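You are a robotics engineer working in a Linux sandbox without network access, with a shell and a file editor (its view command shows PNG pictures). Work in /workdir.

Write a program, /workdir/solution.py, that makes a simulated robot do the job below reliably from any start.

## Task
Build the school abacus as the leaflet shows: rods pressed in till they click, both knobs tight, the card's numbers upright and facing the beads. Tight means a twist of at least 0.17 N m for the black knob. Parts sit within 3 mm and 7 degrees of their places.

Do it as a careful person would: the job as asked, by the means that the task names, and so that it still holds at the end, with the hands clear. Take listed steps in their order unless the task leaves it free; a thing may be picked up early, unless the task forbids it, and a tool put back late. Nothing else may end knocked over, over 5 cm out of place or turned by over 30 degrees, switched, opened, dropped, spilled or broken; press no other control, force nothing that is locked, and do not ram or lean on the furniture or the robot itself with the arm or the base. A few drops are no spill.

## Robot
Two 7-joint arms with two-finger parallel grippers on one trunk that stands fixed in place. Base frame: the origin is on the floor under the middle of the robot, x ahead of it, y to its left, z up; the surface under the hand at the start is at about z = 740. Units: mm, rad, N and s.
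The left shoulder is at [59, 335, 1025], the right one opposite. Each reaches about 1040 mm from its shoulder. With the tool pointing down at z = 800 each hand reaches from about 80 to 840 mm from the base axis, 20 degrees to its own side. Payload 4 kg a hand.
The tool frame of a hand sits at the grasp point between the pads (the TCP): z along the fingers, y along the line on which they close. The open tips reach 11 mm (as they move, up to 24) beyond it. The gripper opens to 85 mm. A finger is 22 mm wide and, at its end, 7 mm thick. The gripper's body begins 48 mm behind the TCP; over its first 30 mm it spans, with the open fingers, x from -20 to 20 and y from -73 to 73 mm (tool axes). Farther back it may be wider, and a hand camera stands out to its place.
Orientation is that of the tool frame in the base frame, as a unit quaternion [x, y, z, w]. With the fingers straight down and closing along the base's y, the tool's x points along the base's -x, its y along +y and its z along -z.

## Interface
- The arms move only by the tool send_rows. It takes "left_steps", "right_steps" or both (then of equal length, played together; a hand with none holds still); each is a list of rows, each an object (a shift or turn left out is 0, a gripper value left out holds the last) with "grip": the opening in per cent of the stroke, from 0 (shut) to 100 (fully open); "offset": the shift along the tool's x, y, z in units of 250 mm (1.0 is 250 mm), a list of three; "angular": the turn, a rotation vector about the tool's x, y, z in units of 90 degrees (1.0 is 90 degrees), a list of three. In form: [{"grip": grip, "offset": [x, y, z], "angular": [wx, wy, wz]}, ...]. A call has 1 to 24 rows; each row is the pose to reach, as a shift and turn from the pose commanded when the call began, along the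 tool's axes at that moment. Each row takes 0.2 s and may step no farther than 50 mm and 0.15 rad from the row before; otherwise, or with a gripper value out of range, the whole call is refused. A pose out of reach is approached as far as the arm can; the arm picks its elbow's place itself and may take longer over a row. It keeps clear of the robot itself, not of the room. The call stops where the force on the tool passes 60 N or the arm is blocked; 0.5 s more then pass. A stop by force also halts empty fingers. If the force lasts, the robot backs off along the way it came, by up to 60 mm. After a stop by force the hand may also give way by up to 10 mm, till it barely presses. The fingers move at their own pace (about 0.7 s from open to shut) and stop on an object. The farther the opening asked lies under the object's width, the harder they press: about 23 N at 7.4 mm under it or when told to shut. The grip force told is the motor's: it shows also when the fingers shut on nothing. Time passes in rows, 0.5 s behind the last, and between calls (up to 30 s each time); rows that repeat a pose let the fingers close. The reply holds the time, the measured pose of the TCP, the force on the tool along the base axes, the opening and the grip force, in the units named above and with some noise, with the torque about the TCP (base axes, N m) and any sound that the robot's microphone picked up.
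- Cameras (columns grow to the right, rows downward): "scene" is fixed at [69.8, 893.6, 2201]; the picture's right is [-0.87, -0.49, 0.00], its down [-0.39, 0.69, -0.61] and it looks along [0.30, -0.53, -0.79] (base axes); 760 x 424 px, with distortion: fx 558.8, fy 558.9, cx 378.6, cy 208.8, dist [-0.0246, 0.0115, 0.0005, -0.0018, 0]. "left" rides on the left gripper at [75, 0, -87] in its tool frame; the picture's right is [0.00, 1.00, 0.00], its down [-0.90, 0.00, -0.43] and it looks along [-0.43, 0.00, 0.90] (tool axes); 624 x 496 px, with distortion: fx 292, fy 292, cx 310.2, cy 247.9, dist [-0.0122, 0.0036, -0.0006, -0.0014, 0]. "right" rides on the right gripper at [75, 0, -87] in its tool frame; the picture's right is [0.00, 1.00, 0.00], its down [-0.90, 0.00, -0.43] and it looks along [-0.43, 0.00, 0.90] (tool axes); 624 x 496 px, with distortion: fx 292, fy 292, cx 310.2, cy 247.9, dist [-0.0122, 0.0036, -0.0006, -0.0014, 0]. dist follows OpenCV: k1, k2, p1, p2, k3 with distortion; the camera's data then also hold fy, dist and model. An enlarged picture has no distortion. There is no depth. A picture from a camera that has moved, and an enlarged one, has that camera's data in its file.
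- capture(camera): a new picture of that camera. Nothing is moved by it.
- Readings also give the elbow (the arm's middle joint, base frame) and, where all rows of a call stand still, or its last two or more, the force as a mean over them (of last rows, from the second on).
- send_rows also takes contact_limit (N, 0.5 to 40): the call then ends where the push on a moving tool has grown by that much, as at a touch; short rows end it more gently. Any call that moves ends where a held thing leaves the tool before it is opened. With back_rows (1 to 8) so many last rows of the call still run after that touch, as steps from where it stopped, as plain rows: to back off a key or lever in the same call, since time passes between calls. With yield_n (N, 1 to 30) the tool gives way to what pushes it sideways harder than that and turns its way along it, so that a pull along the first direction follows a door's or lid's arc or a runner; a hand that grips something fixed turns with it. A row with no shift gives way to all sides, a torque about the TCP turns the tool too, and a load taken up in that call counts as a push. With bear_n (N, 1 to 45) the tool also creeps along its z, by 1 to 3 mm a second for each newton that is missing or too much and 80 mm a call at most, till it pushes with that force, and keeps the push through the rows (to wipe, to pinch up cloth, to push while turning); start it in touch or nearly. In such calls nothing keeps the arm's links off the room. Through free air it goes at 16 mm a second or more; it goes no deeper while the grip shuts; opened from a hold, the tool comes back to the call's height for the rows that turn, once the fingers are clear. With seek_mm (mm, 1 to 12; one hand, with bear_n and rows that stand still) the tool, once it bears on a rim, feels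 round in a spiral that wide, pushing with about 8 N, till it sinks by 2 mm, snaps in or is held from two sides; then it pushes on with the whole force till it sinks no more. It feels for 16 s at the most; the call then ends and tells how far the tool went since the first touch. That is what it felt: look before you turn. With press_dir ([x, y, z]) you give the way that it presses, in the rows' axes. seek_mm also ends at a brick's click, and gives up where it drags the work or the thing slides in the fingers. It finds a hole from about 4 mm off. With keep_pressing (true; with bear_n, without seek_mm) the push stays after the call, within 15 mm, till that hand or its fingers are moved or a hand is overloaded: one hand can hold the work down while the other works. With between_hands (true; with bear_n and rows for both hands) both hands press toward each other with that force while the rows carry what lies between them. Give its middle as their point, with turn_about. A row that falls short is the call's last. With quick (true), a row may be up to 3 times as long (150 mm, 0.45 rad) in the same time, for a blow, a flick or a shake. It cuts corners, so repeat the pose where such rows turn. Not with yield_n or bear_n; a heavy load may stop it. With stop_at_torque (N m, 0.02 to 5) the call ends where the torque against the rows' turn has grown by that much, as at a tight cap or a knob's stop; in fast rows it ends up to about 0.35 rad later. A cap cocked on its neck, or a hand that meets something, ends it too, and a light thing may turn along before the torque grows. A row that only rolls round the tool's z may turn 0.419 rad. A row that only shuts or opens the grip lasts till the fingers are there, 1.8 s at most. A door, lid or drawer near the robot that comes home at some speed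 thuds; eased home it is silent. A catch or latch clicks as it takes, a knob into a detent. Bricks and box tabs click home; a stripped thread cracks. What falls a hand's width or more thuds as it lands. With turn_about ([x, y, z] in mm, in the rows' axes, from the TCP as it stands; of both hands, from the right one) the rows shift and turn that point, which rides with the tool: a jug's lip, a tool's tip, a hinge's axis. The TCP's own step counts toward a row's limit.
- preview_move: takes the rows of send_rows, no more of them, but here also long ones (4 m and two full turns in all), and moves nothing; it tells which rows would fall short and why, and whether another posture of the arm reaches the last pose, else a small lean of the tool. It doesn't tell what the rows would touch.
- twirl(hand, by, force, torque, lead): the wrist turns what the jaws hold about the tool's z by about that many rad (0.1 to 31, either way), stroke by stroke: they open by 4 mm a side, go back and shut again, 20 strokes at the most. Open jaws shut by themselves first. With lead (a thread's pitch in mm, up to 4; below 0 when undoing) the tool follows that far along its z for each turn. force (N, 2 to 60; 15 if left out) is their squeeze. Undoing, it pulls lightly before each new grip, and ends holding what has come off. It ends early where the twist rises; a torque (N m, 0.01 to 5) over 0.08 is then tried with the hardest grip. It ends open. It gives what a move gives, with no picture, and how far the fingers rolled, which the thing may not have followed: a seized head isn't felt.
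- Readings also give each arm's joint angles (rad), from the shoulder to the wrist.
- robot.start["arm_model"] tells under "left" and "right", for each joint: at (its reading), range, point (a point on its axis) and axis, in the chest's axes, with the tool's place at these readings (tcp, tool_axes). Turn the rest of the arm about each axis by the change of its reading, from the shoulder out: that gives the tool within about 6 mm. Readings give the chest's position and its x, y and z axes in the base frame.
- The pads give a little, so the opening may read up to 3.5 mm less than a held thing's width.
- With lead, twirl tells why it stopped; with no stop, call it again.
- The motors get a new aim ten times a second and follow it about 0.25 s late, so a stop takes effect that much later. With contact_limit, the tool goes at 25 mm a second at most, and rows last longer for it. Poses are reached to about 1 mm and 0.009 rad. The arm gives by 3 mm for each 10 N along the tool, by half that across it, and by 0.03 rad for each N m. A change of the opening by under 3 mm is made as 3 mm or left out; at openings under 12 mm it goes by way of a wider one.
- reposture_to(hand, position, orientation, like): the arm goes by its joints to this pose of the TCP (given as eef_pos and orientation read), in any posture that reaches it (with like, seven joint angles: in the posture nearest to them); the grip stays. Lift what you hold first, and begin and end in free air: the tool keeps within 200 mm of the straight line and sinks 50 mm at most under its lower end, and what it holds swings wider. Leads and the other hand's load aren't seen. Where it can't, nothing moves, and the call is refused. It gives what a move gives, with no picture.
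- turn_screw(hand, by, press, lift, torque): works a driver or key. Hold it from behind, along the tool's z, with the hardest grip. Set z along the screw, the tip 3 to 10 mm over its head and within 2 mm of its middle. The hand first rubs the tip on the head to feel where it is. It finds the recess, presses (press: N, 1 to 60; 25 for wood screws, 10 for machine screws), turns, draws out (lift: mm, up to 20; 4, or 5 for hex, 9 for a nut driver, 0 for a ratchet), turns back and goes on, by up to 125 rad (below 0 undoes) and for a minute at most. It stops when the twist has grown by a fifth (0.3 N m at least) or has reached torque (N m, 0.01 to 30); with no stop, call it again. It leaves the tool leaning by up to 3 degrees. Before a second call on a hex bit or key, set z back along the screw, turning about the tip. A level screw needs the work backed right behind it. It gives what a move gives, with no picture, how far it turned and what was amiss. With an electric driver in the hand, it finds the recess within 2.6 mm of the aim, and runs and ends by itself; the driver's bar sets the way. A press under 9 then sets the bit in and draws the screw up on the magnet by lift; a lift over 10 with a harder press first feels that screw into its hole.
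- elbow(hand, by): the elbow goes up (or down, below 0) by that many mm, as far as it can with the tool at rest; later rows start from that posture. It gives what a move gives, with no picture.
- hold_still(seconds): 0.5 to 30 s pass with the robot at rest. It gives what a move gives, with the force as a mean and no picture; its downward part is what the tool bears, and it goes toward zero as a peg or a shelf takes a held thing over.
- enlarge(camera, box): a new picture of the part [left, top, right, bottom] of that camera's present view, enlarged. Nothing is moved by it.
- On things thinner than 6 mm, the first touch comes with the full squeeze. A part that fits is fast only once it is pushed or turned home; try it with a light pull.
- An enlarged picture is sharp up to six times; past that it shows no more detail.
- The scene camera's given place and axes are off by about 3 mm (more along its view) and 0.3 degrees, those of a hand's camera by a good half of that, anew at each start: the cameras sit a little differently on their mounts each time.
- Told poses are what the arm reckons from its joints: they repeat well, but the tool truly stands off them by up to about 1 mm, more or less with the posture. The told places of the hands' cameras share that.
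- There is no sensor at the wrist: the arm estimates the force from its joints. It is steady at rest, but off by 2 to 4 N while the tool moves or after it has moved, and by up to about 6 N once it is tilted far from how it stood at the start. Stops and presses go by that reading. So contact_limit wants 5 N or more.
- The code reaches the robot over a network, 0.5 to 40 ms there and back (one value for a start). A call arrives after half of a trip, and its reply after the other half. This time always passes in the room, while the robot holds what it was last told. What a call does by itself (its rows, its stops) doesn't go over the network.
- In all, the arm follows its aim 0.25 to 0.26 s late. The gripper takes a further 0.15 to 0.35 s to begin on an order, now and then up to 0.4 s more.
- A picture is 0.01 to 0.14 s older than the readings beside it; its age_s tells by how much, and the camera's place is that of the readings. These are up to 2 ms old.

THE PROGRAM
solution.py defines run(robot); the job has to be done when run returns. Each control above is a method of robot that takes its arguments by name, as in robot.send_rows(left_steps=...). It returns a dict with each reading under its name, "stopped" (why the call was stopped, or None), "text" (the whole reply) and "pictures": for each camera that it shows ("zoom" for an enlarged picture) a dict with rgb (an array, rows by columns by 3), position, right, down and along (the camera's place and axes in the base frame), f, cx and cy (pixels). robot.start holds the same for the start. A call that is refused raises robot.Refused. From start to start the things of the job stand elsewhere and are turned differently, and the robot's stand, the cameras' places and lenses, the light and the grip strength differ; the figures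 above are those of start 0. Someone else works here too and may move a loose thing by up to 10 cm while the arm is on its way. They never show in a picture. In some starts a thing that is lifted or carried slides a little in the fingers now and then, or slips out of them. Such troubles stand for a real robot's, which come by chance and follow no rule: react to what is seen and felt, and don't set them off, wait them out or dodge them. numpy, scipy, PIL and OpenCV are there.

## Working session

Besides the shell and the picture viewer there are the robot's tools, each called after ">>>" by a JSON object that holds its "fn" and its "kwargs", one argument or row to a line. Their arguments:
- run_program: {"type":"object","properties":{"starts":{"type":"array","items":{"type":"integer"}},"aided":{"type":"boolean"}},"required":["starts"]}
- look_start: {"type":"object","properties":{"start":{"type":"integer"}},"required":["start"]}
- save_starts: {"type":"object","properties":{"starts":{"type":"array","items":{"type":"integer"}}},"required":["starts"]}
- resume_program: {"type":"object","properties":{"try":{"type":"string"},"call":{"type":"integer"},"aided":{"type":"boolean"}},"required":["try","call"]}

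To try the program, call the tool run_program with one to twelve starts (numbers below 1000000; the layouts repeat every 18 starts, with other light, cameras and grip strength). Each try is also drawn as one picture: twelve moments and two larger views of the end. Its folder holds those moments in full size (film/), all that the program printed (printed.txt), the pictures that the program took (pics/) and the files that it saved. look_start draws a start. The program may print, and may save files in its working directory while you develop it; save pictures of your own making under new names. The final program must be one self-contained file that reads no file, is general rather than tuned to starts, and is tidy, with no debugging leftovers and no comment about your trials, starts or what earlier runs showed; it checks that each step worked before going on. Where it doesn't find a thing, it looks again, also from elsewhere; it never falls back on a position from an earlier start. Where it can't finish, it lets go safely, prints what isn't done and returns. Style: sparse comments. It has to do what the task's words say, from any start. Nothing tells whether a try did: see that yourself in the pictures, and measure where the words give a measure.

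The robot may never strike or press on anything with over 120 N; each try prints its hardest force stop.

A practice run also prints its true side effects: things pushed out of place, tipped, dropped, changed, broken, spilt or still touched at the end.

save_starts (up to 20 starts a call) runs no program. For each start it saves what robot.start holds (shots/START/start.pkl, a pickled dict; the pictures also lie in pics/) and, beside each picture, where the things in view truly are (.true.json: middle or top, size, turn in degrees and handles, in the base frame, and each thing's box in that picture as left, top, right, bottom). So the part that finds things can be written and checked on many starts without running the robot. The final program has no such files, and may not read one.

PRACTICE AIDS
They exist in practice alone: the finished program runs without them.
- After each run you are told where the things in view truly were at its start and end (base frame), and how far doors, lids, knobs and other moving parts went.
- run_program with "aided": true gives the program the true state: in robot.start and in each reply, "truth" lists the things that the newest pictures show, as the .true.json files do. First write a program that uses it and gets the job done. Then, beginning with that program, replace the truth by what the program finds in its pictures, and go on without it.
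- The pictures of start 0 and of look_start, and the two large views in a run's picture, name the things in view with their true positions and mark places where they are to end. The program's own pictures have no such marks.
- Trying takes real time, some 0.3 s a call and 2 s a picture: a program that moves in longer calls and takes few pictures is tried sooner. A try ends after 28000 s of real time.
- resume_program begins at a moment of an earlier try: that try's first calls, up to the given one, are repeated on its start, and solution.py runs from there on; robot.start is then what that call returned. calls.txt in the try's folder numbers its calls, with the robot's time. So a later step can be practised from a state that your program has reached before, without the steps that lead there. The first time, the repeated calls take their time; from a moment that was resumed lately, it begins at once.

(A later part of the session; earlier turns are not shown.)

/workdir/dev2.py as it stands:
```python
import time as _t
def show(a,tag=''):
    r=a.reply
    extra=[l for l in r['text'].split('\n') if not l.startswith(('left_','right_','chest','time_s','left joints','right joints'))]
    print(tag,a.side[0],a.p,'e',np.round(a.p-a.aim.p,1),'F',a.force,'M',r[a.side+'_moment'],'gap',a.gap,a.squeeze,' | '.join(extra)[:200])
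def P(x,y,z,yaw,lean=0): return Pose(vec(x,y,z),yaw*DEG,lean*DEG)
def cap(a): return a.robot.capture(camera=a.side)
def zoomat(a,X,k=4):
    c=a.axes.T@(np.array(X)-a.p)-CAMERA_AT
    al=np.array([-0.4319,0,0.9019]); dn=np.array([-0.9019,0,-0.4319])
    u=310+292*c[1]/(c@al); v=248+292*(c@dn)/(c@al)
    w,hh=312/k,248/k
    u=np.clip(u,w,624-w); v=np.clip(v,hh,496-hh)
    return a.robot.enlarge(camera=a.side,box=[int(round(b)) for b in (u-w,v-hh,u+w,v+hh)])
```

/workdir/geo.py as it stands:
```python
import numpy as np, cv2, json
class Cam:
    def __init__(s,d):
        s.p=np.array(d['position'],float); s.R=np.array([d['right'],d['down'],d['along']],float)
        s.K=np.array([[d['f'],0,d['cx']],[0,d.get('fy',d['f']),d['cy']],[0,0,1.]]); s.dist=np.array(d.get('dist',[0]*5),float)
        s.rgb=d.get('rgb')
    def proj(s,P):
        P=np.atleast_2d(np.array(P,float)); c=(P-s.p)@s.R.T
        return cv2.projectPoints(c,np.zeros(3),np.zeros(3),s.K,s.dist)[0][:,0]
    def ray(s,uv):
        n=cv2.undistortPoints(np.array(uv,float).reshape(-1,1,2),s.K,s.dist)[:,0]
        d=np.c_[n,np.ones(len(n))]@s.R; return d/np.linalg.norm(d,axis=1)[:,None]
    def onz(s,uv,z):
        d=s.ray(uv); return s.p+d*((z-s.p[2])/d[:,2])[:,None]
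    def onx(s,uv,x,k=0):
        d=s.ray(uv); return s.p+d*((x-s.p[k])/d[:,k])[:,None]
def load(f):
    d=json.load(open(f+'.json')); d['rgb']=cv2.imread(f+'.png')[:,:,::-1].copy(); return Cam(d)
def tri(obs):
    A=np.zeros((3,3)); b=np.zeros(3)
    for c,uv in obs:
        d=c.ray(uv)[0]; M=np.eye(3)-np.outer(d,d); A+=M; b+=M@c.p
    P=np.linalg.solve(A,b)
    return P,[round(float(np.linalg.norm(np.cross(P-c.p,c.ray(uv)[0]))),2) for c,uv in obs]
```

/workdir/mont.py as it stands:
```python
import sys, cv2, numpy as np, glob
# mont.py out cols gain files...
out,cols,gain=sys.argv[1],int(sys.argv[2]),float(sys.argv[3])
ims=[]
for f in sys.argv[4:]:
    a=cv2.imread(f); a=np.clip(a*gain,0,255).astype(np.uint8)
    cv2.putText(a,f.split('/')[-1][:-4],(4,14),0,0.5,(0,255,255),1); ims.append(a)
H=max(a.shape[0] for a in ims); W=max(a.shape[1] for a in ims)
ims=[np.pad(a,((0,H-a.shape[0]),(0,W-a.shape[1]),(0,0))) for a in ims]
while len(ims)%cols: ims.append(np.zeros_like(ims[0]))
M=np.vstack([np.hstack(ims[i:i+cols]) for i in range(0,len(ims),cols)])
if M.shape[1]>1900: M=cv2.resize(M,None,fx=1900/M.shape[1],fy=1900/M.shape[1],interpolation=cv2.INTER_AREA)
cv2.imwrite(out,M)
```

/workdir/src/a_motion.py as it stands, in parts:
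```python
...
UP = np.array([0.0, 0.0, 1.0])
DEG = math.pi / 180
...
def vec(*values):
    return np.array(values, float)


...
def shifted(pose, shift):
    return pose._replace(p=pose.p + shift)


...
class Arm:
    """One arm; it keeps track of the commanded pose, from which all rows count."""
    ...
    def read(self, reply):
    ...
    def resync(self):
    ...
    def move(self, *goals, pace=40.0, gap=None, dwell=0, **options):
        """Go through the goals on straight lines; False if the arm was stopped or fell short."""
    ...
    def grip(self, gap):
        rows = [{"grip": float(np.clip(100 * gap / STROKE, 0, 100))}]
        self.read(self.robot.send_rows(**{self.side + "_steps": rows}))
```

>>> {"fn": "resume_program", "kwargs": {
  "try": "009_start0",
  "call": 110
}}

```text
start 0: the program ran to its end; ended at 203 s after 27 calls; force stops 0; side effects: abacus knob is still touched; picture: runs/010_start0/film.png
truly, at the start (base frame, mm): red bead middle [553.0, 244.0, 759.0], turned -9.0 degrees; red bead middle [713.0, 293.0, 751.0], turned 56.0 degrees; red bead middle [411.0, 65.0, 753.0], turned -75.0 degrees; yellow bead middle [488.0, 336.0, 747.0], turned 134.0 degrees; yellow bead middle [656.0, 266.0, 759.0], turned 162.0 degrees; green bead middle [731.0, 212.0, 747.0], turned 38.0 degrees; green bead middle [401.0, 220.0, 747.0], turned 69.0 degrees; green bead middle [476.0, 234.0, 759.0], turned 78.0 degrees; green bead middle [648.0, 48.0, 759.0], turned 95.0 degrees; blue bead middle [398.0, 305.0, 747.0], turned -116.0 degrees; blue bead middle [631.0, 127.0, 759.0], turned 88.0 degrees; top rail middle [460.0, -60.0, 765.0], turned -90.0 degrees; number card middle [643.0, -330.0, 814.0], turned -90.0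 degrees; steel rod middle [467.0, -261.0, 798.0], turned -90.0 degrees; steel rod middle [467.0, -307.0, 798.0], turned -90.0 degrees; steel rod middle [467.0, -354.0, 798.0], turned -90.0 degrees
truly, at the end (base frame, mm): red bead middle [552.0, 13.0, 781.0], turned -15.0 degrees; red bead middle [713.0, 293.0, 751.0], turned 56.0 degrees; yellow bead middle [488.0, 336.0, 747.0], turned 134.0 degrees; yellow bead middle [552.0, -35.0, 781.0], turned 135.0 degrees; green bead middle [731.0, 212.0, 747.0], turned 38.0 degrees; green bead middle [401.0, 220.0, 747.0], turned 69.0 degrees; green bead middle [648.0, 48.0, 759.0], turned 95.0 degrees; blue bead middle [398.0, 305.0, 747.0], turned -116.0 degrees; blue bead middle [631.0, 127.0, 759.0], turned 88.0 degrees; top rail middle [552.0, -59.0, 850.0], turned -90.0 degrees; number card middle [646.0, -330.0, 814.0], turned -90.0 degrees; steel rod middle [553.0, 13.0, 806.0], turned -90.0 degrees; steel rod middle [553.0, -35.0, 806.0], turned -89.0 degrees; steel rod middle [553.0, -83.0, 806.0], turned -90.0 degrees; steel rod middle [553.0, -131.0, 806.0], turned -91.0 degrees; black knob middle [546.0, -177.0, 874.0], turned -75.0 degrees
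low l [492.1 400.5 768.9] e [-0.2  0.2 -0.6] F [-0.1 -1.2 -0.1] M [0.34, -0.12, -0.16] gap 25.6 21.8 
rail r [459.6 -59.5 781.3] e [-0.2  0.2 -0.4] F [0.7 1.8 0.3] M [0.06, 0.26, 0.13] gap 22.0 22.8 
rail on r [552.7 -59.2 866.3] e [0. 0. 0.] F [ 0.8  1.1 -1.4] M [-0.19, 0.09, 0.1] gap 22.0 22.7 stopped in row 11 (right hand): the force on the tool changed by as much as was asked; the commanded pose now lies on the row's line, as far along as the tool got
knob r [ 581.5 -274.4  783.7] e [3.7 1.1 6.2] F [ 2.   0.7 10. ] M [-0.05, -0.36, 0.12] gap 24.1 18.8 
knob on r [ 553.  -176.8  896. ] e [0. 0. 0.] F [-1.6  0.8 -1.4] M [0.23, -0.15, 0.01] gap 24.1 18.8 stopped in row 3 (right hand): the force on the tool changed by as much as was asked; the commanded pose now lies on the row's line, as far along as the tool got
85.80991578102112
```

```bash
cd /workdir; P=runs/010_start0/pics; python3 mont.py tmp/b.png 4 1.5 $(ls $P/*.png | grep -v 000_ | tail -10); tail -1 runs/010_start0/calls.txt
```

```text
137 203.3 s enlarge
```

View /workdir/tmp/b.png

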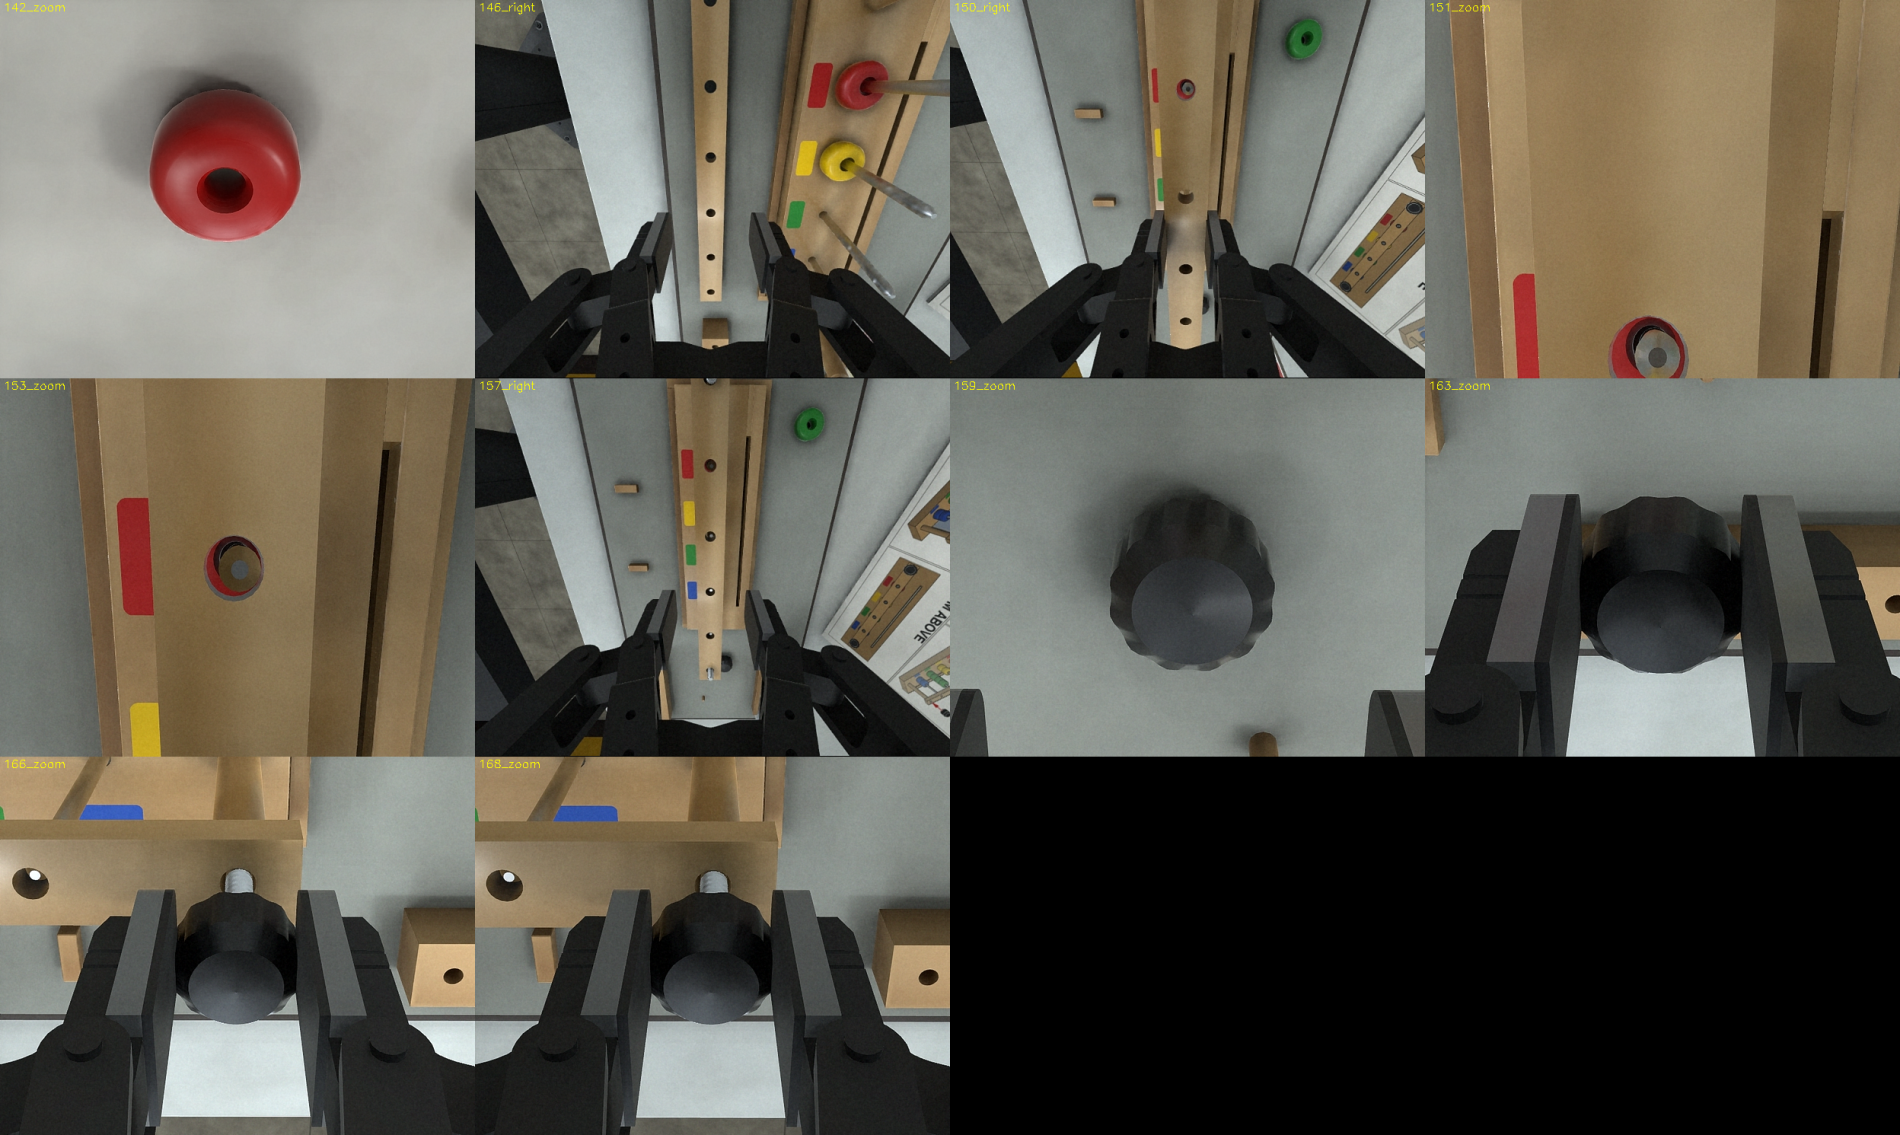

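```bash
cd /workdir; tail -16 runs/010_start0/calls.txt | tr '\n' ';'
cat > exp.py <<'EOF'
def run(robot):
    t0=_t.time()
    L,R=Arm(robot,'left'),Arm(robot,'right')
    k=vec(577.8,-275.5,759)
    R.move(P(k[0],k[1],930,120),P(k[0],k[1],830,120),gap=44); r=zoomat(R,k,5); print([t for t in r['truth'] if 'knob' in t['name']] if isinstance(r['truth'],list) else r['truth'])
    R.move(P(k[0],k[1],778,120),pace=20); R.grip(15); show(R,'knob')
    R.move(P(k[0],k[1],930,120)); zoomat(R,R.p-17*UP,4)
    R.move(P(552.7,-177,930,0),P(552.7,-177,897,0)); zoomat(R,R.p-17*UP,3)
    R.move(P(552.7,-177,870,0),pace=2,contact_limit=6); show(R,'knob on'); zoomat(R,R.p-17*UP,3)
    for i in range(3):
        r=R.read(robot.twirl(hand='right',by=31,force=15,torque=0.25,lead=1.0)); R.resync(); show(R,'twirl'); print(r['text'].split('\n')[0], r['time_s'], R.aim, r.keys())
        zoomat(R,R.p-17*UP,3)
        if 'twist' in r['text']: break
    print(_t.time()-t0)
EOF
cat src/a_motion.py dev2.py exp.py > solution.py
```

```text
122 185.4 s enlarge;123 188.3 s send_rows;124 188.3 s enlarge;125 189.5 s send_rows;126 191.2 s send_rows;127 191.2 s capture;128 196.0 s send_rows;129 196.0 s enlarge;130 197.2 s send_rows;131 198.3 s send_rows;132 200.4 s send_rows;133 200.4 s enlarge;134 202.0 s send_rows;135 202.1 s enlarge;136 203.3 s send_rows;137 203.3 s enlarge;
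```

>>> {"fn": "resume_program", "kwargs": {
  "try": "010_start0",
  "call": 127,
  "aided": true
}}

```text
start 0: the program ran to its end; ended at 391 s after 16 calls; force stops 0; side effects: none; picture: runs/011_start0/film.png
truly, at the start (base frame, mm): red bead middle [553.0, 244.0, 759.0], turned -9.0 degrees; red bead middle [713.0, 293.0, 751.0], turned 56.0 degrees; red bead middle [411.0, 65.0, 753.0], turned -75.0 degrees; yellow bead middle [488.0, 336.0, 747.0], turned 134.0 degrees; yellow bead middle [656.0, 266.0, 759.0], turned 162.0 degrees; green bead middle [731.0, 212.0, 747.0], turned 38.0 degrees; green bead middle [401.0, 220.0, 747.0], turned 69.0 degrees; green bead middle [476.0, 234.0, 759.0], turned 78.0 degrees; green bead middle [648.0, 48.0, 759.0], turned 95.0 degrees; blue bead middle [398.0, 305.0, 747.0], turned -116.0 degrees; blue bead middle [631.0, 127.0, 759.0], turned 88.0 degrees; top rail middle [460.0, -60.0, 765.0], turned -90.0 degrees; number card middle [643.0, -330.0, 814.0], turned -90.0 degrees; steel rod middle [467.0, -261.0, 798.0], turned -90.0 degrees; steel rod middle [467.0, -307.0, 798.0], turned -90.0 degrees; steel rod middle [467.0, -354.0, 798.0], turned -90.0 degrees
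truly, at the end (base frame, mm): red bead middle [550.0, 11.0, 781.0], turned -15.0 degrees; red bead middle [713.0, 293.0, 751.0], turned 56.0 degrees; red bead middle [498.0, 403.0, 747.0], turned -61.0 degrees; yellow bead middle [551.0, -36.0, 781.0], turned 135.0 degrees; green bead middle [731.0, 212.0, 747.0], turned 38.0 degrees; green bead middle [401.0, 220.0, 747.0], turned 69.0 degrees; green bead middle [476.0, 234.0, 759.0], turned 78.0 degrees; green bead middle [648.0, 48.0, 759.0], turned 95.0 degrees; blue bead middle [398.0, 305.0, 747.0], turned -116.0 degrees; blue bead middle [631.0, 127.0, 759.0], turned 88.0 degrees; top rail middle [551.0, -61.0, 850.0], turned -90.0 degrees; number card middle [646.0, -330.0, 814.0], turned -90.0 degrees; steel rod middle [551.0, 11.0, 806.0], turned -90.0 degrees; steel rod middle [551.0, -37.0, 806.0], turned -89.0 degrees; steel rod middle [551.0, -85.0, 806.0], turned -90.0 degrees; steel rod middle [551.0, -133.0, 806.0], turned -91.0 degrees
[0.03, 0.32, 0.13] gap 24.1 18.5 
knob on r [ 551.6 -177.3  887.2] e [0. 0. 0.] F [0.9 0.2 0. ] M [0.03, -0.05, 0.18] gap 24.1 18.7 stopped in row 7 (right hand): the force on the tool changed by as much as was asked; the commanded pose now lies on the row's line, as far along as the tool got
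twirl r [ 552.3 -178.1  887.2] e [0. 0. 0.] F [0.8 0.6 0.1] M [0.25, 0.36, 0.14] gap 37.2 0.1 fingers rolled: 15.708 | strokes: 6
time_s: 269.5 269.5 Pose(p=array([ 552.3, -178.1,  887.2]), yaw=-3.155568330627709, lean=-0.007957786938349367) dict_keys(['stopped', 'text', 'time_s', 'left_eef_pos', 'left_orientation', 'left_contact_force', 'left_mean force', 'left_moment', 'left_finger_gap', 'left_grasp_force', 'left_joint angles', 'left_elbow', 'right_eef_pos', 'right_orientation', 'right_contact_force', 'right_mean force', 'right_moment', 'right_finger_gap', 'right_grasp_force', 'right_joint angles', 'right_elbow', 'chest position', 'chest axes', 'fingers rolled', 'strokes', 'truth', 'pictures'])
twirl r [ 552.  -178.5  886. ] e [0. 0. 0.] F [-0.6 -0.6 -2. ] M [0.27, 0.02, -0.01] gap 36.0 0.1 fingers rolled: 15.708 | strokes: 6
time_s: 341.7 341.7 Pose(p=array([ 552. , -178.5,  886. ]), yaw=-3.155546798867226, lean=-0.021970323849013082) dict_keys(['stopped', 'text', 'time_s', 'left_eef_pos', 'left_orientation', 'left_contact_force', 'left_mean force', 'left_moment', 'left_finger_gap', 'left_grasp_force', 'left_joint angles', 'left_elbow', 'right_eef_pos', 'right_orientation', 'right_contact_force', 'right_mean force', 'right_moment', 'right_finger_gap', 'right_grasp_force', 'right_joint angles', 'right_elbow', 'chest position', 'chest axes', 'fingers rolled', 'strokes', 'truth', 'pictures'])
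twirl r [ 551.6 -178.4  885.7] e [0. 0. 0.] F [ 1.7  1.4 -2. ] M [0.06, 0.38, 0.21] gap 36.4 0.0 fingers rolled: 6.301 | strokes: 5 | stopped: the twist at the wrist rose to the torque asked for
time_s: 391.1 391.1 Pose(p=array([ 551.6, -178.4,  885.7]), yaw=-0.16016035780637028, lean=0.016265078250409827) dict_keys(['stopped', 'text', 'time_s', 'left_eef_pos', 'left_orientation', 'left_contact_force', 'left_mean force', 'left_moment', 'left_finger_gap', 'left_grasp_force', 'left_joint angles', 'left_elbow', 'right_eef_pos', 'right_orientation', 'right_contact_force', 'right_mean force', 'right_moment', 'right_finger_gap', 'right_grasp_force', 'right_joint angles', 'right_elbow', 'chest position', 'chest axes', 'fingers rolled', 'strokes', 'truth', 'pictures'])
659.2592406272888
```

```bash
cd /workdir; P=runs/011_start0/pics; python3 mont.py tmp/b.png 4 1.5 $(ls $P/*.png | grep -v 000_ | tail -4); tail -1 runs/011_start0/calls.txt
```

```text
143 391.1 s enlarge
```

View /workdir/tmp/b.png

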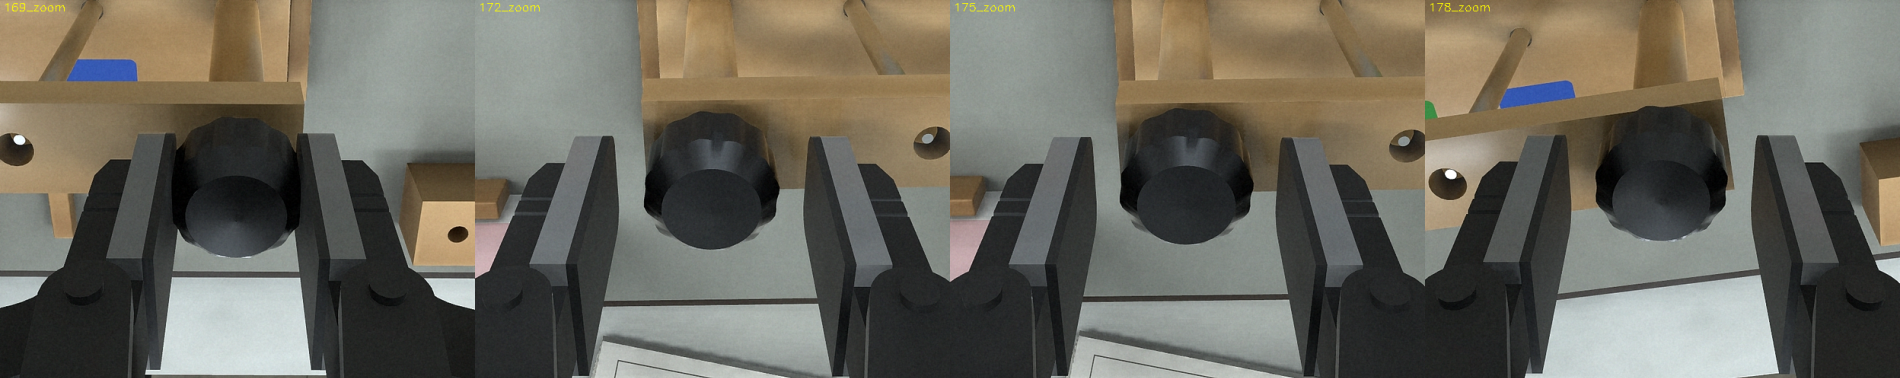

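```bash
cd /workdir; head -3 runs/011_start0/printed.txt | cut -c1-400; tail -16 runs/011_start0/calls.txt | tr '\n' ';'; ls runs/011_start0/ runs/011_start0/pics | tail -12; cat runs/011_start0/pics/17*true* | python3 -c "
import sys,re
print(re.findall(r'\{\"name\": \"black knob[^}]*\}',sys.stdin.read()))"
cat > exp.py <<'EOF'
def run(robot):
    t0=_t.time()
    L,R=Arm(robot,'left'),Arm(robot,'right')
    def kn():
        r=zoomat(R,R.p-17*UP,3); print([(t['centre'],t['size'],t['yaw'],t['tilt']) for t in r['truth'] if 'knob' in t['name']])
    def roll(by,dz=0,step=0.41,**kw):
        n=math.ceil(abs(by)/step)
        rows=[{'angular':[0,0,by*k/n/(90*DEG)],'offset':[0,0,dz*k/n/250]} for k in range(1,n+1)]
        t=R.reply['time_s']
        r=R.read(robot.send_rows(right_steps=rows,**kw)); R.resync(); show(R,'roll %.1f s j7 %.2f'%(r['time_s']-t,r['right_joint angles'][6]))
    kn()
    R.grip(34); roll(-2.5); R.grip(15); show(R)
    for i in range(3):
        roll(5,stop_at_torque=0.3); kn()
        R.grip(34); roll(-5,quick=(i==1),step=0.44 if i==1 else 0.41); R.grip(15); print(R.reply['time_s'])
    print(_t.time()-t0)
EOF
cat src/a_motion.py dev2.py exp.py > solution.py
```

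```text
[{'name': 'black knob', 'centre': [575.0, -277.0, 761.0], 'size': [25.0, 25.0, 18.0], 'yaw': -77.0, 'tilt': 0, 'foot_top_z': [752.0, 770.0]}]
knob r [ 577.7 -275.6  778.2] e [-0.1 -0.1  0.1] F [ 1.   0.4 -0.7] M [0.03, 0.32, 0.13] gap 24.1 18.5 
knob on r [ 551.6 -177.3  887.2] e [0. 0. 0.] F [0.9 0.2 0. ] M [0.03, -0.05, 0.18] gap 24.1 18.7 stopped in row 7 (right hand): the force on the tool changed by as much as was asked; the commanded pose now lies on the row's line, as far along as the tool got
128 194.6 s send_rows;129 194.6 s enlarge;130 195.8 s send_rows;131 197.1 s send_rows;132 199.2 s send_rows;133 199.3 s enlarge;134 203.7 s send_rows;135 203.7 s enlarge;136 205.6 s send_rows;137 205.6 s enlarge;138 269.5 s twirl;139 269.5 s enlarge;140 341.7 s twirl;141 341.7 s enlarge;142 391.1 s twirl;143 391.1 s enlarge;165_zoom.json
165_zoom.png
167_zoom.json
167_zoom.png
169_zoom.json
169_zoom.png
172_zoom.json
172_zoom.png
175_zoom.json
175_zoom.png
178_zoom.json
178_zoom.png
[]cat: 'runs/011_start0/pics/17*true*': No such file or directory
```

>>> {"fn": "resume_program", "kwargs": {
  "try": "011_start0",
  "call": 137,
  "aided": true
}}

```text
start 0: the program ran to its end; ended at 248 s after 19 calls; force stops 0; side effects: abacus knob is still touched; picture: runs/012_start0/film.png
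truly, at the start (base frame, mm): red bead middle [553.0, 244.0, 759.0], turned -9.0 degrees; red bead middle [713.0, 293.0, 751.0], turned 56.0 degrees; red bead middle [411.0, 65.0, 753.0], turned -75.0 degrees; yellow bead middle [488.0, 336.0, 747.0], turned 134.0 degrees; yellow bead middle [656.0, 266.0, 759.0], turned 162.0 degrees; green bead middle [731.0, 212.0, 747.0], turned 38.0 degrees; green bead middle [401.0, 220.0, 747.0], turned 69.0 degrees; green bead middle [476.0, 234.0, 759.0], turned 78.0 degrees; green bead middle [648.0, 48.0, 759.0], turned 95.0 degrees; blue bead middle [398.0, 305.0, 747.0], turned -116.0 degrees; blue bead middle [631.0, 127.0, 759.0], turned 88.0 degrees; top rail middle [460.0, -60.0, 765.0], turned -90.0 degrees; number card middle [643.0, -330.0, 814.0], turned -90.0 degrees; steel rod middle [467.0, -261.0, 798.0], turned -90.0 degrees; steel rod middle [467.0, -307.0, 798.0], turned -90.0 degrees; steel rod middle [467.0, -354.0, 798.0], turned -90.0 degrees
truly, at the end (base frame, mm): red bead middle [551.0, 13.0, 781.0], turned -15.0 degrees; red bead middle [713.0, 293.0, 751.0], turned 56.0 degrees; red bead middle [498.0, 403.0, 747.0], turned -61.0 degrees; yellow bead middle [488.0, 336.0, 747.0], turned 134.0 degrees; yellow bead middle [551.0, -35.0, 781.0], turned 135.0 degrees; green bead middle [731.0, 212.0, 747.0], turned 38.0 degrees; green bead middle [401.0, 220.0, 747.0], turned 69.0 degrees; green bead middle [648.0, 48.0, 759.0], turned 95.0 degrees; blue bead middle [398.0, 305.0, 747.0], turned -116.0 degrees; blue bead middle [631.0, 127.0, 759.0], turned 88.0 degrees; top rail middle [552.0, -59.0, 850.0], turned -90.0 degrees; number card middle [646.0, -330.0, 814.0], turned -90.0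 degrees; steel rod middle [551.0, -83.0, 806.0], turned -90.0 degrees; steel rod middle [552.0, -131.0, 806.0], turned -91.0 degrees; black knob middle [552.0, -177.0, 868.0], turned -138.0 degrees; black knob middle [467.0, -466.0, 749.0], turned -143.0 degrees
[]
roll 2.8 s j7 1.48 r [ 552.4 -176.8  886.5] e [0. 0. 0.] F [-0.3  0.6 -2.3] M [0.03, -0.15, 0.01] gap 34.5 0.0 
 r [ 552.1 -177.1  887.6] e [-0.3 -0.3  1.1] F [ 0.7 -1.  -2. ] M [0.03, -0.14, -0.08] gap 24.4 22.5 
roll 7.6 s j7 -2.08 r [ 551.9 -176.7  887.7] e [0. 0. 0.] F [ 1.4 -1.2 -2. ] M [0.09, 0.2, 0.1] gap 24.4 22.5 
[]
roll 4.6 s j7 1.52 r [ 552.5 -176.3  888.1] e [0. 0. 0.] F [-1.3  0.9 -2.1] M [0.11, -0.06, -0.02] gap 34.1 0.1 
226.5
roll 2.7 s j7 0.62 r [ 552.  -176.9  887.6] e [0. 0. 0.] F [-1.2 -1.3 -0.4] M [0.27, -0.17, -0.04] gap 24.8 20.2 stopped in row 5 (right hand): the torque grew by the amount asked; the commanded pose is now the measured one
[([551.0, -177.0, 869.0], [25.0, 25.0, 18.0], 150.0, 0)]
roll 4.6 s j7 3.06 r [ 551.6 -177.1  887.4] e [0. 0. 0.] F [-0.3  0.1 -1. ] M [0.16, -0.11, -0.05] gap 34.1 0.1 right hand out of reach, approached as far as the arm can: row 9 (row 9: joint 6, 7 at its end (1 is at the shoulder); short by 0.0 mm and 0.384 rad)
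236.0
roll 4.3 s j7 -0.21 r [ 551.9 -177.   887.9] e [0. 0. 0.] F [ 0.5 -2.  -2.3] M [0.04, -0.13, -0.13] gap 24.8 20.6 
[]
roll 5.1 s j7 3.06 r [ 551.9 -177.1  887.2] e [0. 0. 0.] F [ 0.6  0.9 -1.2] M [0.08, 0.13, -0.03] gap 34.1 0.0 
247.7
132.8887424468994
```

```bash
cd /workdir; cat > exp.py <<'EOF'
def run(robot):
    t0=_t.time()
    L,R=Arm(robot,'left'),Arm(robot,'right')
    def tr(r,n): print([(t['centre'],t['yaw'],t['tilt'],t['foot_top_z']) for t in r['truth'] if n in t['name']])
    def kn():
        g=R.aim
        R.move(shifted(g,45*UP)); tr(cap(R),'knob'); R.move(g)
    R.move(P(551,-179,884,0))
    kn()
    R.move(P(551,-179,960,0),P(560,-330,960,0,10),gap=30); tr(cap(R),'card'); zoomat(R,vec(646,-330,850),1.5)
    R.move(P(644,-330,930,90)); tr(cap(R),'card'); zoomat(R,vec(646,-280,850),3)
    R.move(P(644,-330,874,90),pace=20); R.grip(0); show(R,'card')
    R.move(P(644,-330,920,90),pace=15); tr(cap(R),'card'); show(R)
    R.move(P(586.5,-330,920,90),P(586.5,-61,920,90),P(586.5,-61,902,90)); tr(cap(R),'card'); zoomat(R,vec(587,20,774),4)
    R.move(P(586.5,-61,875,90),pace=2,contact_limit=5); show(R,'card in'); zoomat(R,vec(587,20,774),4)
    R.grip(20); R.move(P(586.5,-61,960,90)); tr(cap(R),'card')
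    R.move(P(551,-179,960,0),P(551,-179,884,0),gap=36)
    for tq in (0.25,0.35,0.5,0.8):
        r=R.read(robot.twirl(hand='right',by=2,force=15,torque=tq,lead=1.0)); R.resync(); show(R,'twirl %.2f'%tq); print(r['time_s'])
        R.move(R.aim._replace(p=vec(551,-179,884),lean=0))
        kn()
    print(_t.time()-t0)
EOF
cat src/a_motion.py dev2.py exp.py > solution.py
```

```text
(no output)
```

>>> {"fn": "resume_program", "kwargs": {
  "try": "011_start0",
  "call": 143,
  "aided": true
}}

```text
start 0: the program ran to its end; ended at 482 s after 43 calls; force stops 0; side effects: none; picture: runs/013_start0/film.png
truly, at the start (base frame, mm): red bead middle [553.0, 244.0, 759.0], turned -9.0 degrees; red bead middle [713.0, 293.0, 751.0], turned 56.0 degrees; red bead middle [411.0, 65.0, 753.0], turned -75.0 degrees; yellow bead middle [488.0, 336.0, 747.0], turned 134.0 degrees; yellow bead middle [656.0, 266.0, 759.0], turned 162.0 degrees; green bead middle [731.0, 212.0, 747.0], turned 38.0 degrees; green bead middle [401.0, 220.0, 747.0], turned 69.0 degrees; green bead middle [476.0, 234.0, 759.0], turned 78.0 degrees; green bead middle [648.0, 48.0, 759.0], turned 95.0 degrees; blue bead middle [398.0, 305.0, 747.0], turned -116.0 degrees; blue bead middle [631.0, 127.0, 759.0], turned 88.0 degrees; top rail middle [460.0, -60.0, 765.0], turned -90.0 degrees; number card middle [643.0, -330.0, 814.0], turned -90.0 degrees; steel rod middle [467.0, -261.0, 798.0], turned -90.0 degrees; steel rod middle [467.0, -307.0, 798.0], turned -90.0 degrees; steel rod middle [467.0, -354.0, 798.0], turned -90.0 degrees
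truly, at the end (base frame, mm): red bead middle [551.0, 12.0, 781.0], turned -15.0 degrees; red bead middle [713.0, 293.0, 751.0], turned 56.0 degrees; red bead middle [498.0, 403.0, 747.0], turned -61.0 degrees; yellow bead middle [488.0, 336.0, 747.0], turned 134.0 degrees; yellow bead middle [551.0, -36.0, 781.0], turned 135.0 degrees; green bead middle [731.0, 212.0, 747.0], turned 38.0 degrees; green bead middle [401.0, 220.0, 747.0], turned 69.0 degrees; green bead middle [648.0, 48.0, 759.0], turned 95.0 degrees; blue bead middle [398.0, 305.0, 747.0], turned -116.0 degrees; blue bead middle [631.0, 127.0, 759.0], turned 88.0 degrees; top rail middle [552.0, -60.0, 850.0], turned -90.0 degrees; number card middle [581.0, -61.0, 822.0], turned -90.0 degrees; steel rod middle [551.0, 11.0, 806.0], turned -90.0 degrees; steel rod middle [551.0, -37.0, 806.0], turned -89.0 degrees; steel rod middle [551.0, -85.0, 806.0], turned -90.0 degrees; steel rod middle [551.0, -133.0, 806.0], turned -91.0 degrees
[]
[([646.0, -330.0, 814.0], -90.0, 6, [752.0, 877.0])]
[([646.0, -330.0, 814.0], -90.0, 6, [752.0, 877.0])]
card r [ 643.6 -330.4  873.2] e [-0.4 -0.3 -0.6] F [-1.1 -0.4 -1. ] M [-0.04, 0.34, -0.06] gap 3.2 18.1 
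[([644.0, -329.0, 861.0], -90.0, 0, [799.0, 924.0])]
 r [ 644.6 -329.9  920.3] e [0.5 0.1 0.3] F [ 0.6  0.6 -3.2] M [0.09, 0.23, 0.06] gap 2.9 17.6 
[([586.0, -61.0, 843.0], -90.0, 0, [780.0, 905.0])]
card in r [586.9 -61.4 881.4] e [0. 0. 0.] F [-0.6 -1.1 -1.3] M [0.22, -0.21, 0.04] gap 2.9 17.9 stopped in row 14 (right hand): the force on the tool changed by as much as was asked; the commanded pose now lies on the row's line, as far along as the tool got
[([581.0, -61.0, 822.0], -90.0, 6, [760.0, 885.0])]
twirl 0.25 r [ 550.5 -178.   884.6] e [0. 0. 0.] F [ 0.1 -0.1 -1.2] M [0.17, 0.29, -0.04] gap 36.0 0.1 fingers rolled: 0.035 | strokes: 2 | stopped: the twist at the wrist rose to the torque asked for
422.7
[([552.0, -179.0, 864.0], 156.0, 0, [855.0, 873.0])]
twirl 0.35 r [ 551.7 -178.7  884.7] e [0. 0. 0.] F [-0.3 -0.9 -1. ] M [0.35, 0.02, 0.07] gap 36.0 0.1 fingers rolled: 2.007 | strokes: 2
434.9
[([551.0, -178.0, 864.0], 154.0, 0, [855.0, 873.0]), ([467.0, -466.0, 749.0], -143.0, 0, [740.0, 758.0])]
twirl 0.50 r [ 551.8 -178.8  884.6] e [0. 0. 0.] F [ 0.3 -0.1 -1.5] M [0.15, 0.13, 0.25] gap 37.6 0.0 fingers rolled: 2.007 | strokes: 2
453.8
[]
twirl 0.80 r [ 551.2 -178.7  884.2] e [0. 0. 0.] F [-0.5  0.4 -2. ] M [0.07, 0.04, 0.15] gap 37.2 0.0 fingers rolled: 2.007 | strokes: 2
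479.2
[]
353.9841010570526
```

```bash
cd /workdir; cut -c1-250 runs/013_start0/printed.txt | head -12; P=runs/013_start0/pics; python3 mont.py tmp/b.png 4 1.5 $(ls $P/*.png | grep -v 000_ | tail -13 | head -9); tail -1 runs/013_start0/calls.txt
```

```text
[]
[([646.0, -330.0, 814.0], -90.0, 6, [752.0, 877.0])]
[([646.0, -330.0, 814.0], -90.0, 6, [752.0, 877.0])]
card r [ 643.6 -330.4  873.2] e [-0.4 -0.3 -0.6] F [-1.1 -0.4 -1. ] M [-0.04, 0.34, -0.06] gap 3.2 18.1 
[([644.0, -329.0, 861.0], -90.0, 0, [799.0, 924.0])]
 r [ 644.6 -329.9  920.3] e [0.5 0.1 0.3] F [ 0.6  0.6 -3.2] M [0.09, 0.23, 0.06] gap 2.9 17.6 
[([586.0, -61.0, 843.0], -90.0, 0, [780.0, 905.0])]
card in r [586.9 -61.4 881.4] e [0. 0. 0.] F [-0.6 -1.1 -1.3] M [0.22, -0.21, 0.04] gap 2.9 17.9 stopped in row 14 (right hand): the force on the tool changed by as much as was asked; the commanded pose now lies on the row's line, as far along as the
[([581.0, -61.0, 822.0], -90.0, 6, [760.0, 885.0])]
twirl 0.25 r [ 550.5 -178.   884.6] e [0. 0. 0.] F [ 0.1 -0.1 -1.2] M [0.17, 0.29, -0.04] gap 36.0 0.1 fingers rolled: 0.035 | strokes: 2 | stopped: the twist at the wrist rose to the torque asked for
422.7
[([552.0, -179.0, 864.0], 156.0, 0, [855.0, 873.0])]
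186 481.9 s send_rows
```

View /workdir/tmp/b.png

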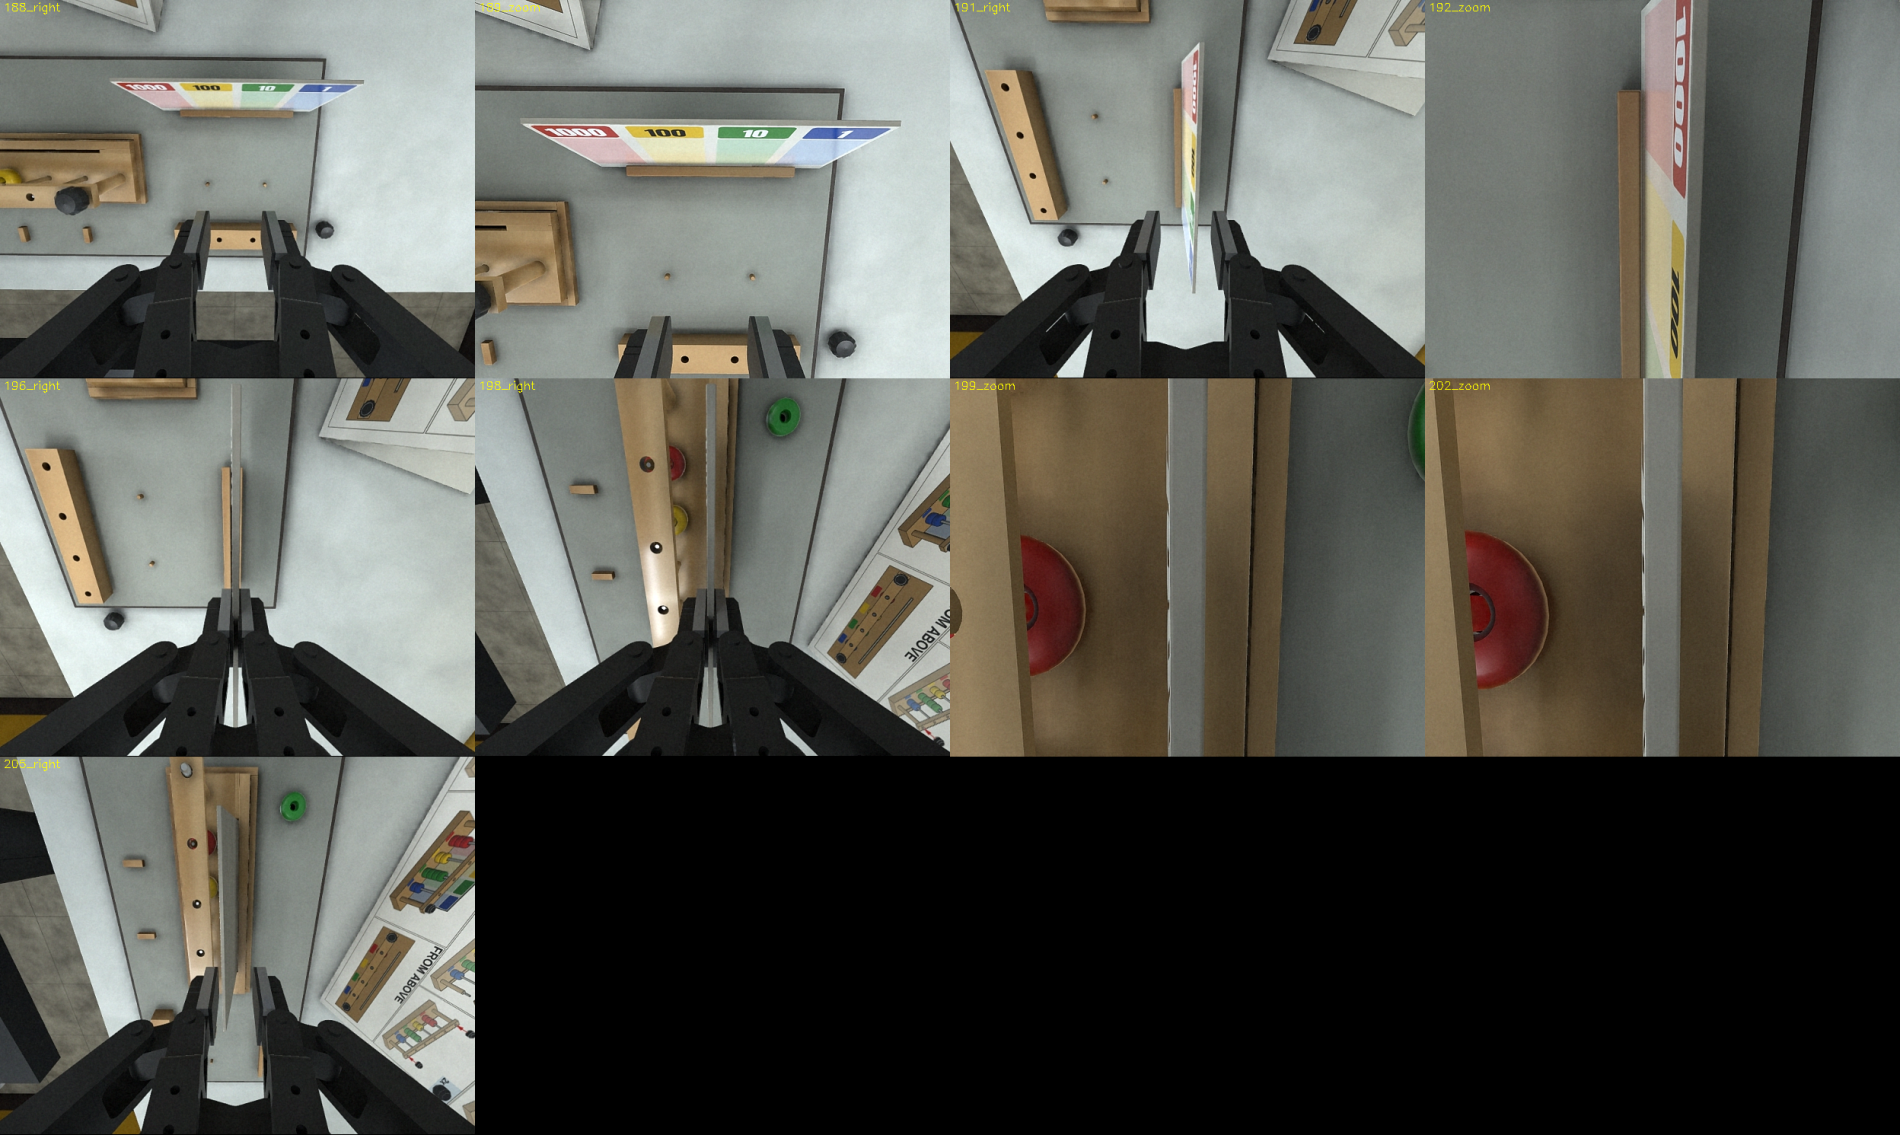

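```bash
cd /workdir; cat > tmp/col.py <<'EOF'
import sys; sys.path.insert(0,'/workdir')
from geo import *
np.set_printoptions(precision=2,suppress=True,linewidth=200)
ims=[]
for i in range(18):
    t=json.load(open(f'shots/{i}/pics/000_scene.true.json'))['things']
    rail=np.array([x for x in t if x['name']=='top rail'][0]['centre'])
    B=np.array([rail[0]+92.5,rail[1],774])
    for side in ('left','right'):
        c=load(f'shots/{i}/pics/000_{side}')
        def s(P):
            uv=c.proj(P)[0]
            if not(2<uv[0]<620 and 2<uv[1]<290): return None
            return cv2.getRectSubPix(c.rgb.astype(np.float32),(3,3),tuple(uv.astype(float))).mean((0,1))
        o=[s(B+[-23,v,0]) for v in (72,24,-24,-72)]+[s(B+[-15,0,0]),s(B+[-93,0,-4]),s(B+[-58,0,-22]),s(B+[-170,0,-34])]
        if i%2==(side=='left'): print(i,side[0],' '.join('%3d,%3d,%3d |'%tuple(x) if x is not None else '     -      |' for x in o))
        ims.append(cv2.resize(c.rgb[:400],None,fx=0.5,fy=0.5,interpolation=cv2.INTER_AREA))
cv2.imwrite('tmp/a.png',np.vstack([np.hstack([ims[j+(k^1)] for k in range(6)]) for j in range(0,36,6)])[:,:,::-1])
EOF
python3 tmp/col.py
```

```text
0 r  90, 19, 18 | 112, 97,  8 |  22, 69, 26 |  20, 42, 93 |  86, 71, 49 |  98, 81, 57 |  63, 64, 61 | 102,108,107 |
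1 l 104, 31, 24 | 141,121, 24 |  39, 85, 36 |  34, 52,101 | 107, 88, 61 | 121,102, 73 |  73, 75, 71 | 133,139,136 |
2 r  84, 14, 11 | 115, 91,  8 |  22, 62, 23 |  19, 36, 81 |  83, 63, 41 |  86, 66, 43 |  58, 56, 53 |  89, 89, 87 |
3 l  88, 32, 26 | 112, 93, 27 |  43, 67, 33 |  38, 45, 72 |  87, 71, 51 | 108, 91, 66 |  60, 61, 58 | 112,116,114 |
4 r 108, 23, 20 | 139,110, 11 |  29, 79, 30 |  24, 46, 95 | 101, 78, 49 | 125, 99, 66 |  74, 72, 64 | 128,129,122 |
5 l  87, 17, 15 | 113, 88, 12 |  22, 61, 23 |  18, 32, 70 |  86, 65, 45 |  97, 75, 51 |  59, 56, 51 | 111,108,103 |
6 r      -      |      -      |      -      |      -      |      -      | 120, 99, 71 |  73, 73, 68 | 113,115,111 |
7 l  90, 21, 21 | 121,102, 16 |  26, 73, 31 |  23, 43, 91 |  91, 74, 53 | 101, 85, 63 |  62, 64, 61 | 100,104,104 |
8 r  66, 11,  9 |  93, 77, 10 |  20, 54, 21 |  16, 32, 73 |  72, 56, 38 |  84, 68, 48 |  48, 48, 48 |  88, 89, 91 |
9 l  69, 22, 24 |  91, 92, 20 |  22, 68, 35 |  20, 42, 94 |  70, 69, 55 |  81, 83, 70 |  40, 50, 52 |  83,104,110 |
10 r  74, 12, 11 | 100, 81,  9 |  19, 55, 20 |  16, 32, 69 |  76, 59, 40 |  84, 68, 45 |  52, 51, 45 |  87, 86, 82 |
11 l  86, 20, 18 | 113, 96, 16 |  26, 72, 30 |  22, 41, 88 |  85, 73, 52 | 102, 85, 61 |  64, 67, 63 | 111,118,118 |
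12 r  70, 11, 11 |  90, 77,  5 |  17, 58, 22 |  14, 32, 78 |  66, 54, 36 |  80, 67, 48 |  46, 49, 48 |  81, 86, 89 |
13 l  95, 21, 19 | 125,102, 17 |  30, 71, 29 |  24, 41, 85 |  94, 75, 53 | 104, 83, 58 |  67, 67, 63 | 108,108,107 |
14 r  96, 21, 16 | 133,108, 17 |  34, 72, 30 |  26, 44, 89 |      -      | 100, 79, 53 |  57, 56, 54 | 106,104,100 |
15 l  95, 36, 30 | 123,106, 30 |  44, 76, 37 |  43, 52, 86 |  93, 78, 56 | 108, 94, 73 |  60, 63, 61 | 102,110,111 |
16 r  71, 15, 11 |  97, 80, 10 |  21, 56, 19 |  21, 36, 71 |  74, 57, 35 |  74, 58, 37 |  47, 47, 41 |  83, 81, 75 |
17 l  95, 26, 26 | 126,108, 22 |  29, 76, 36 |  25, 46, 98 |  91, 76, 55 | 108, 95, 75 |  61, 65, 62 | 107,113,116 |
```

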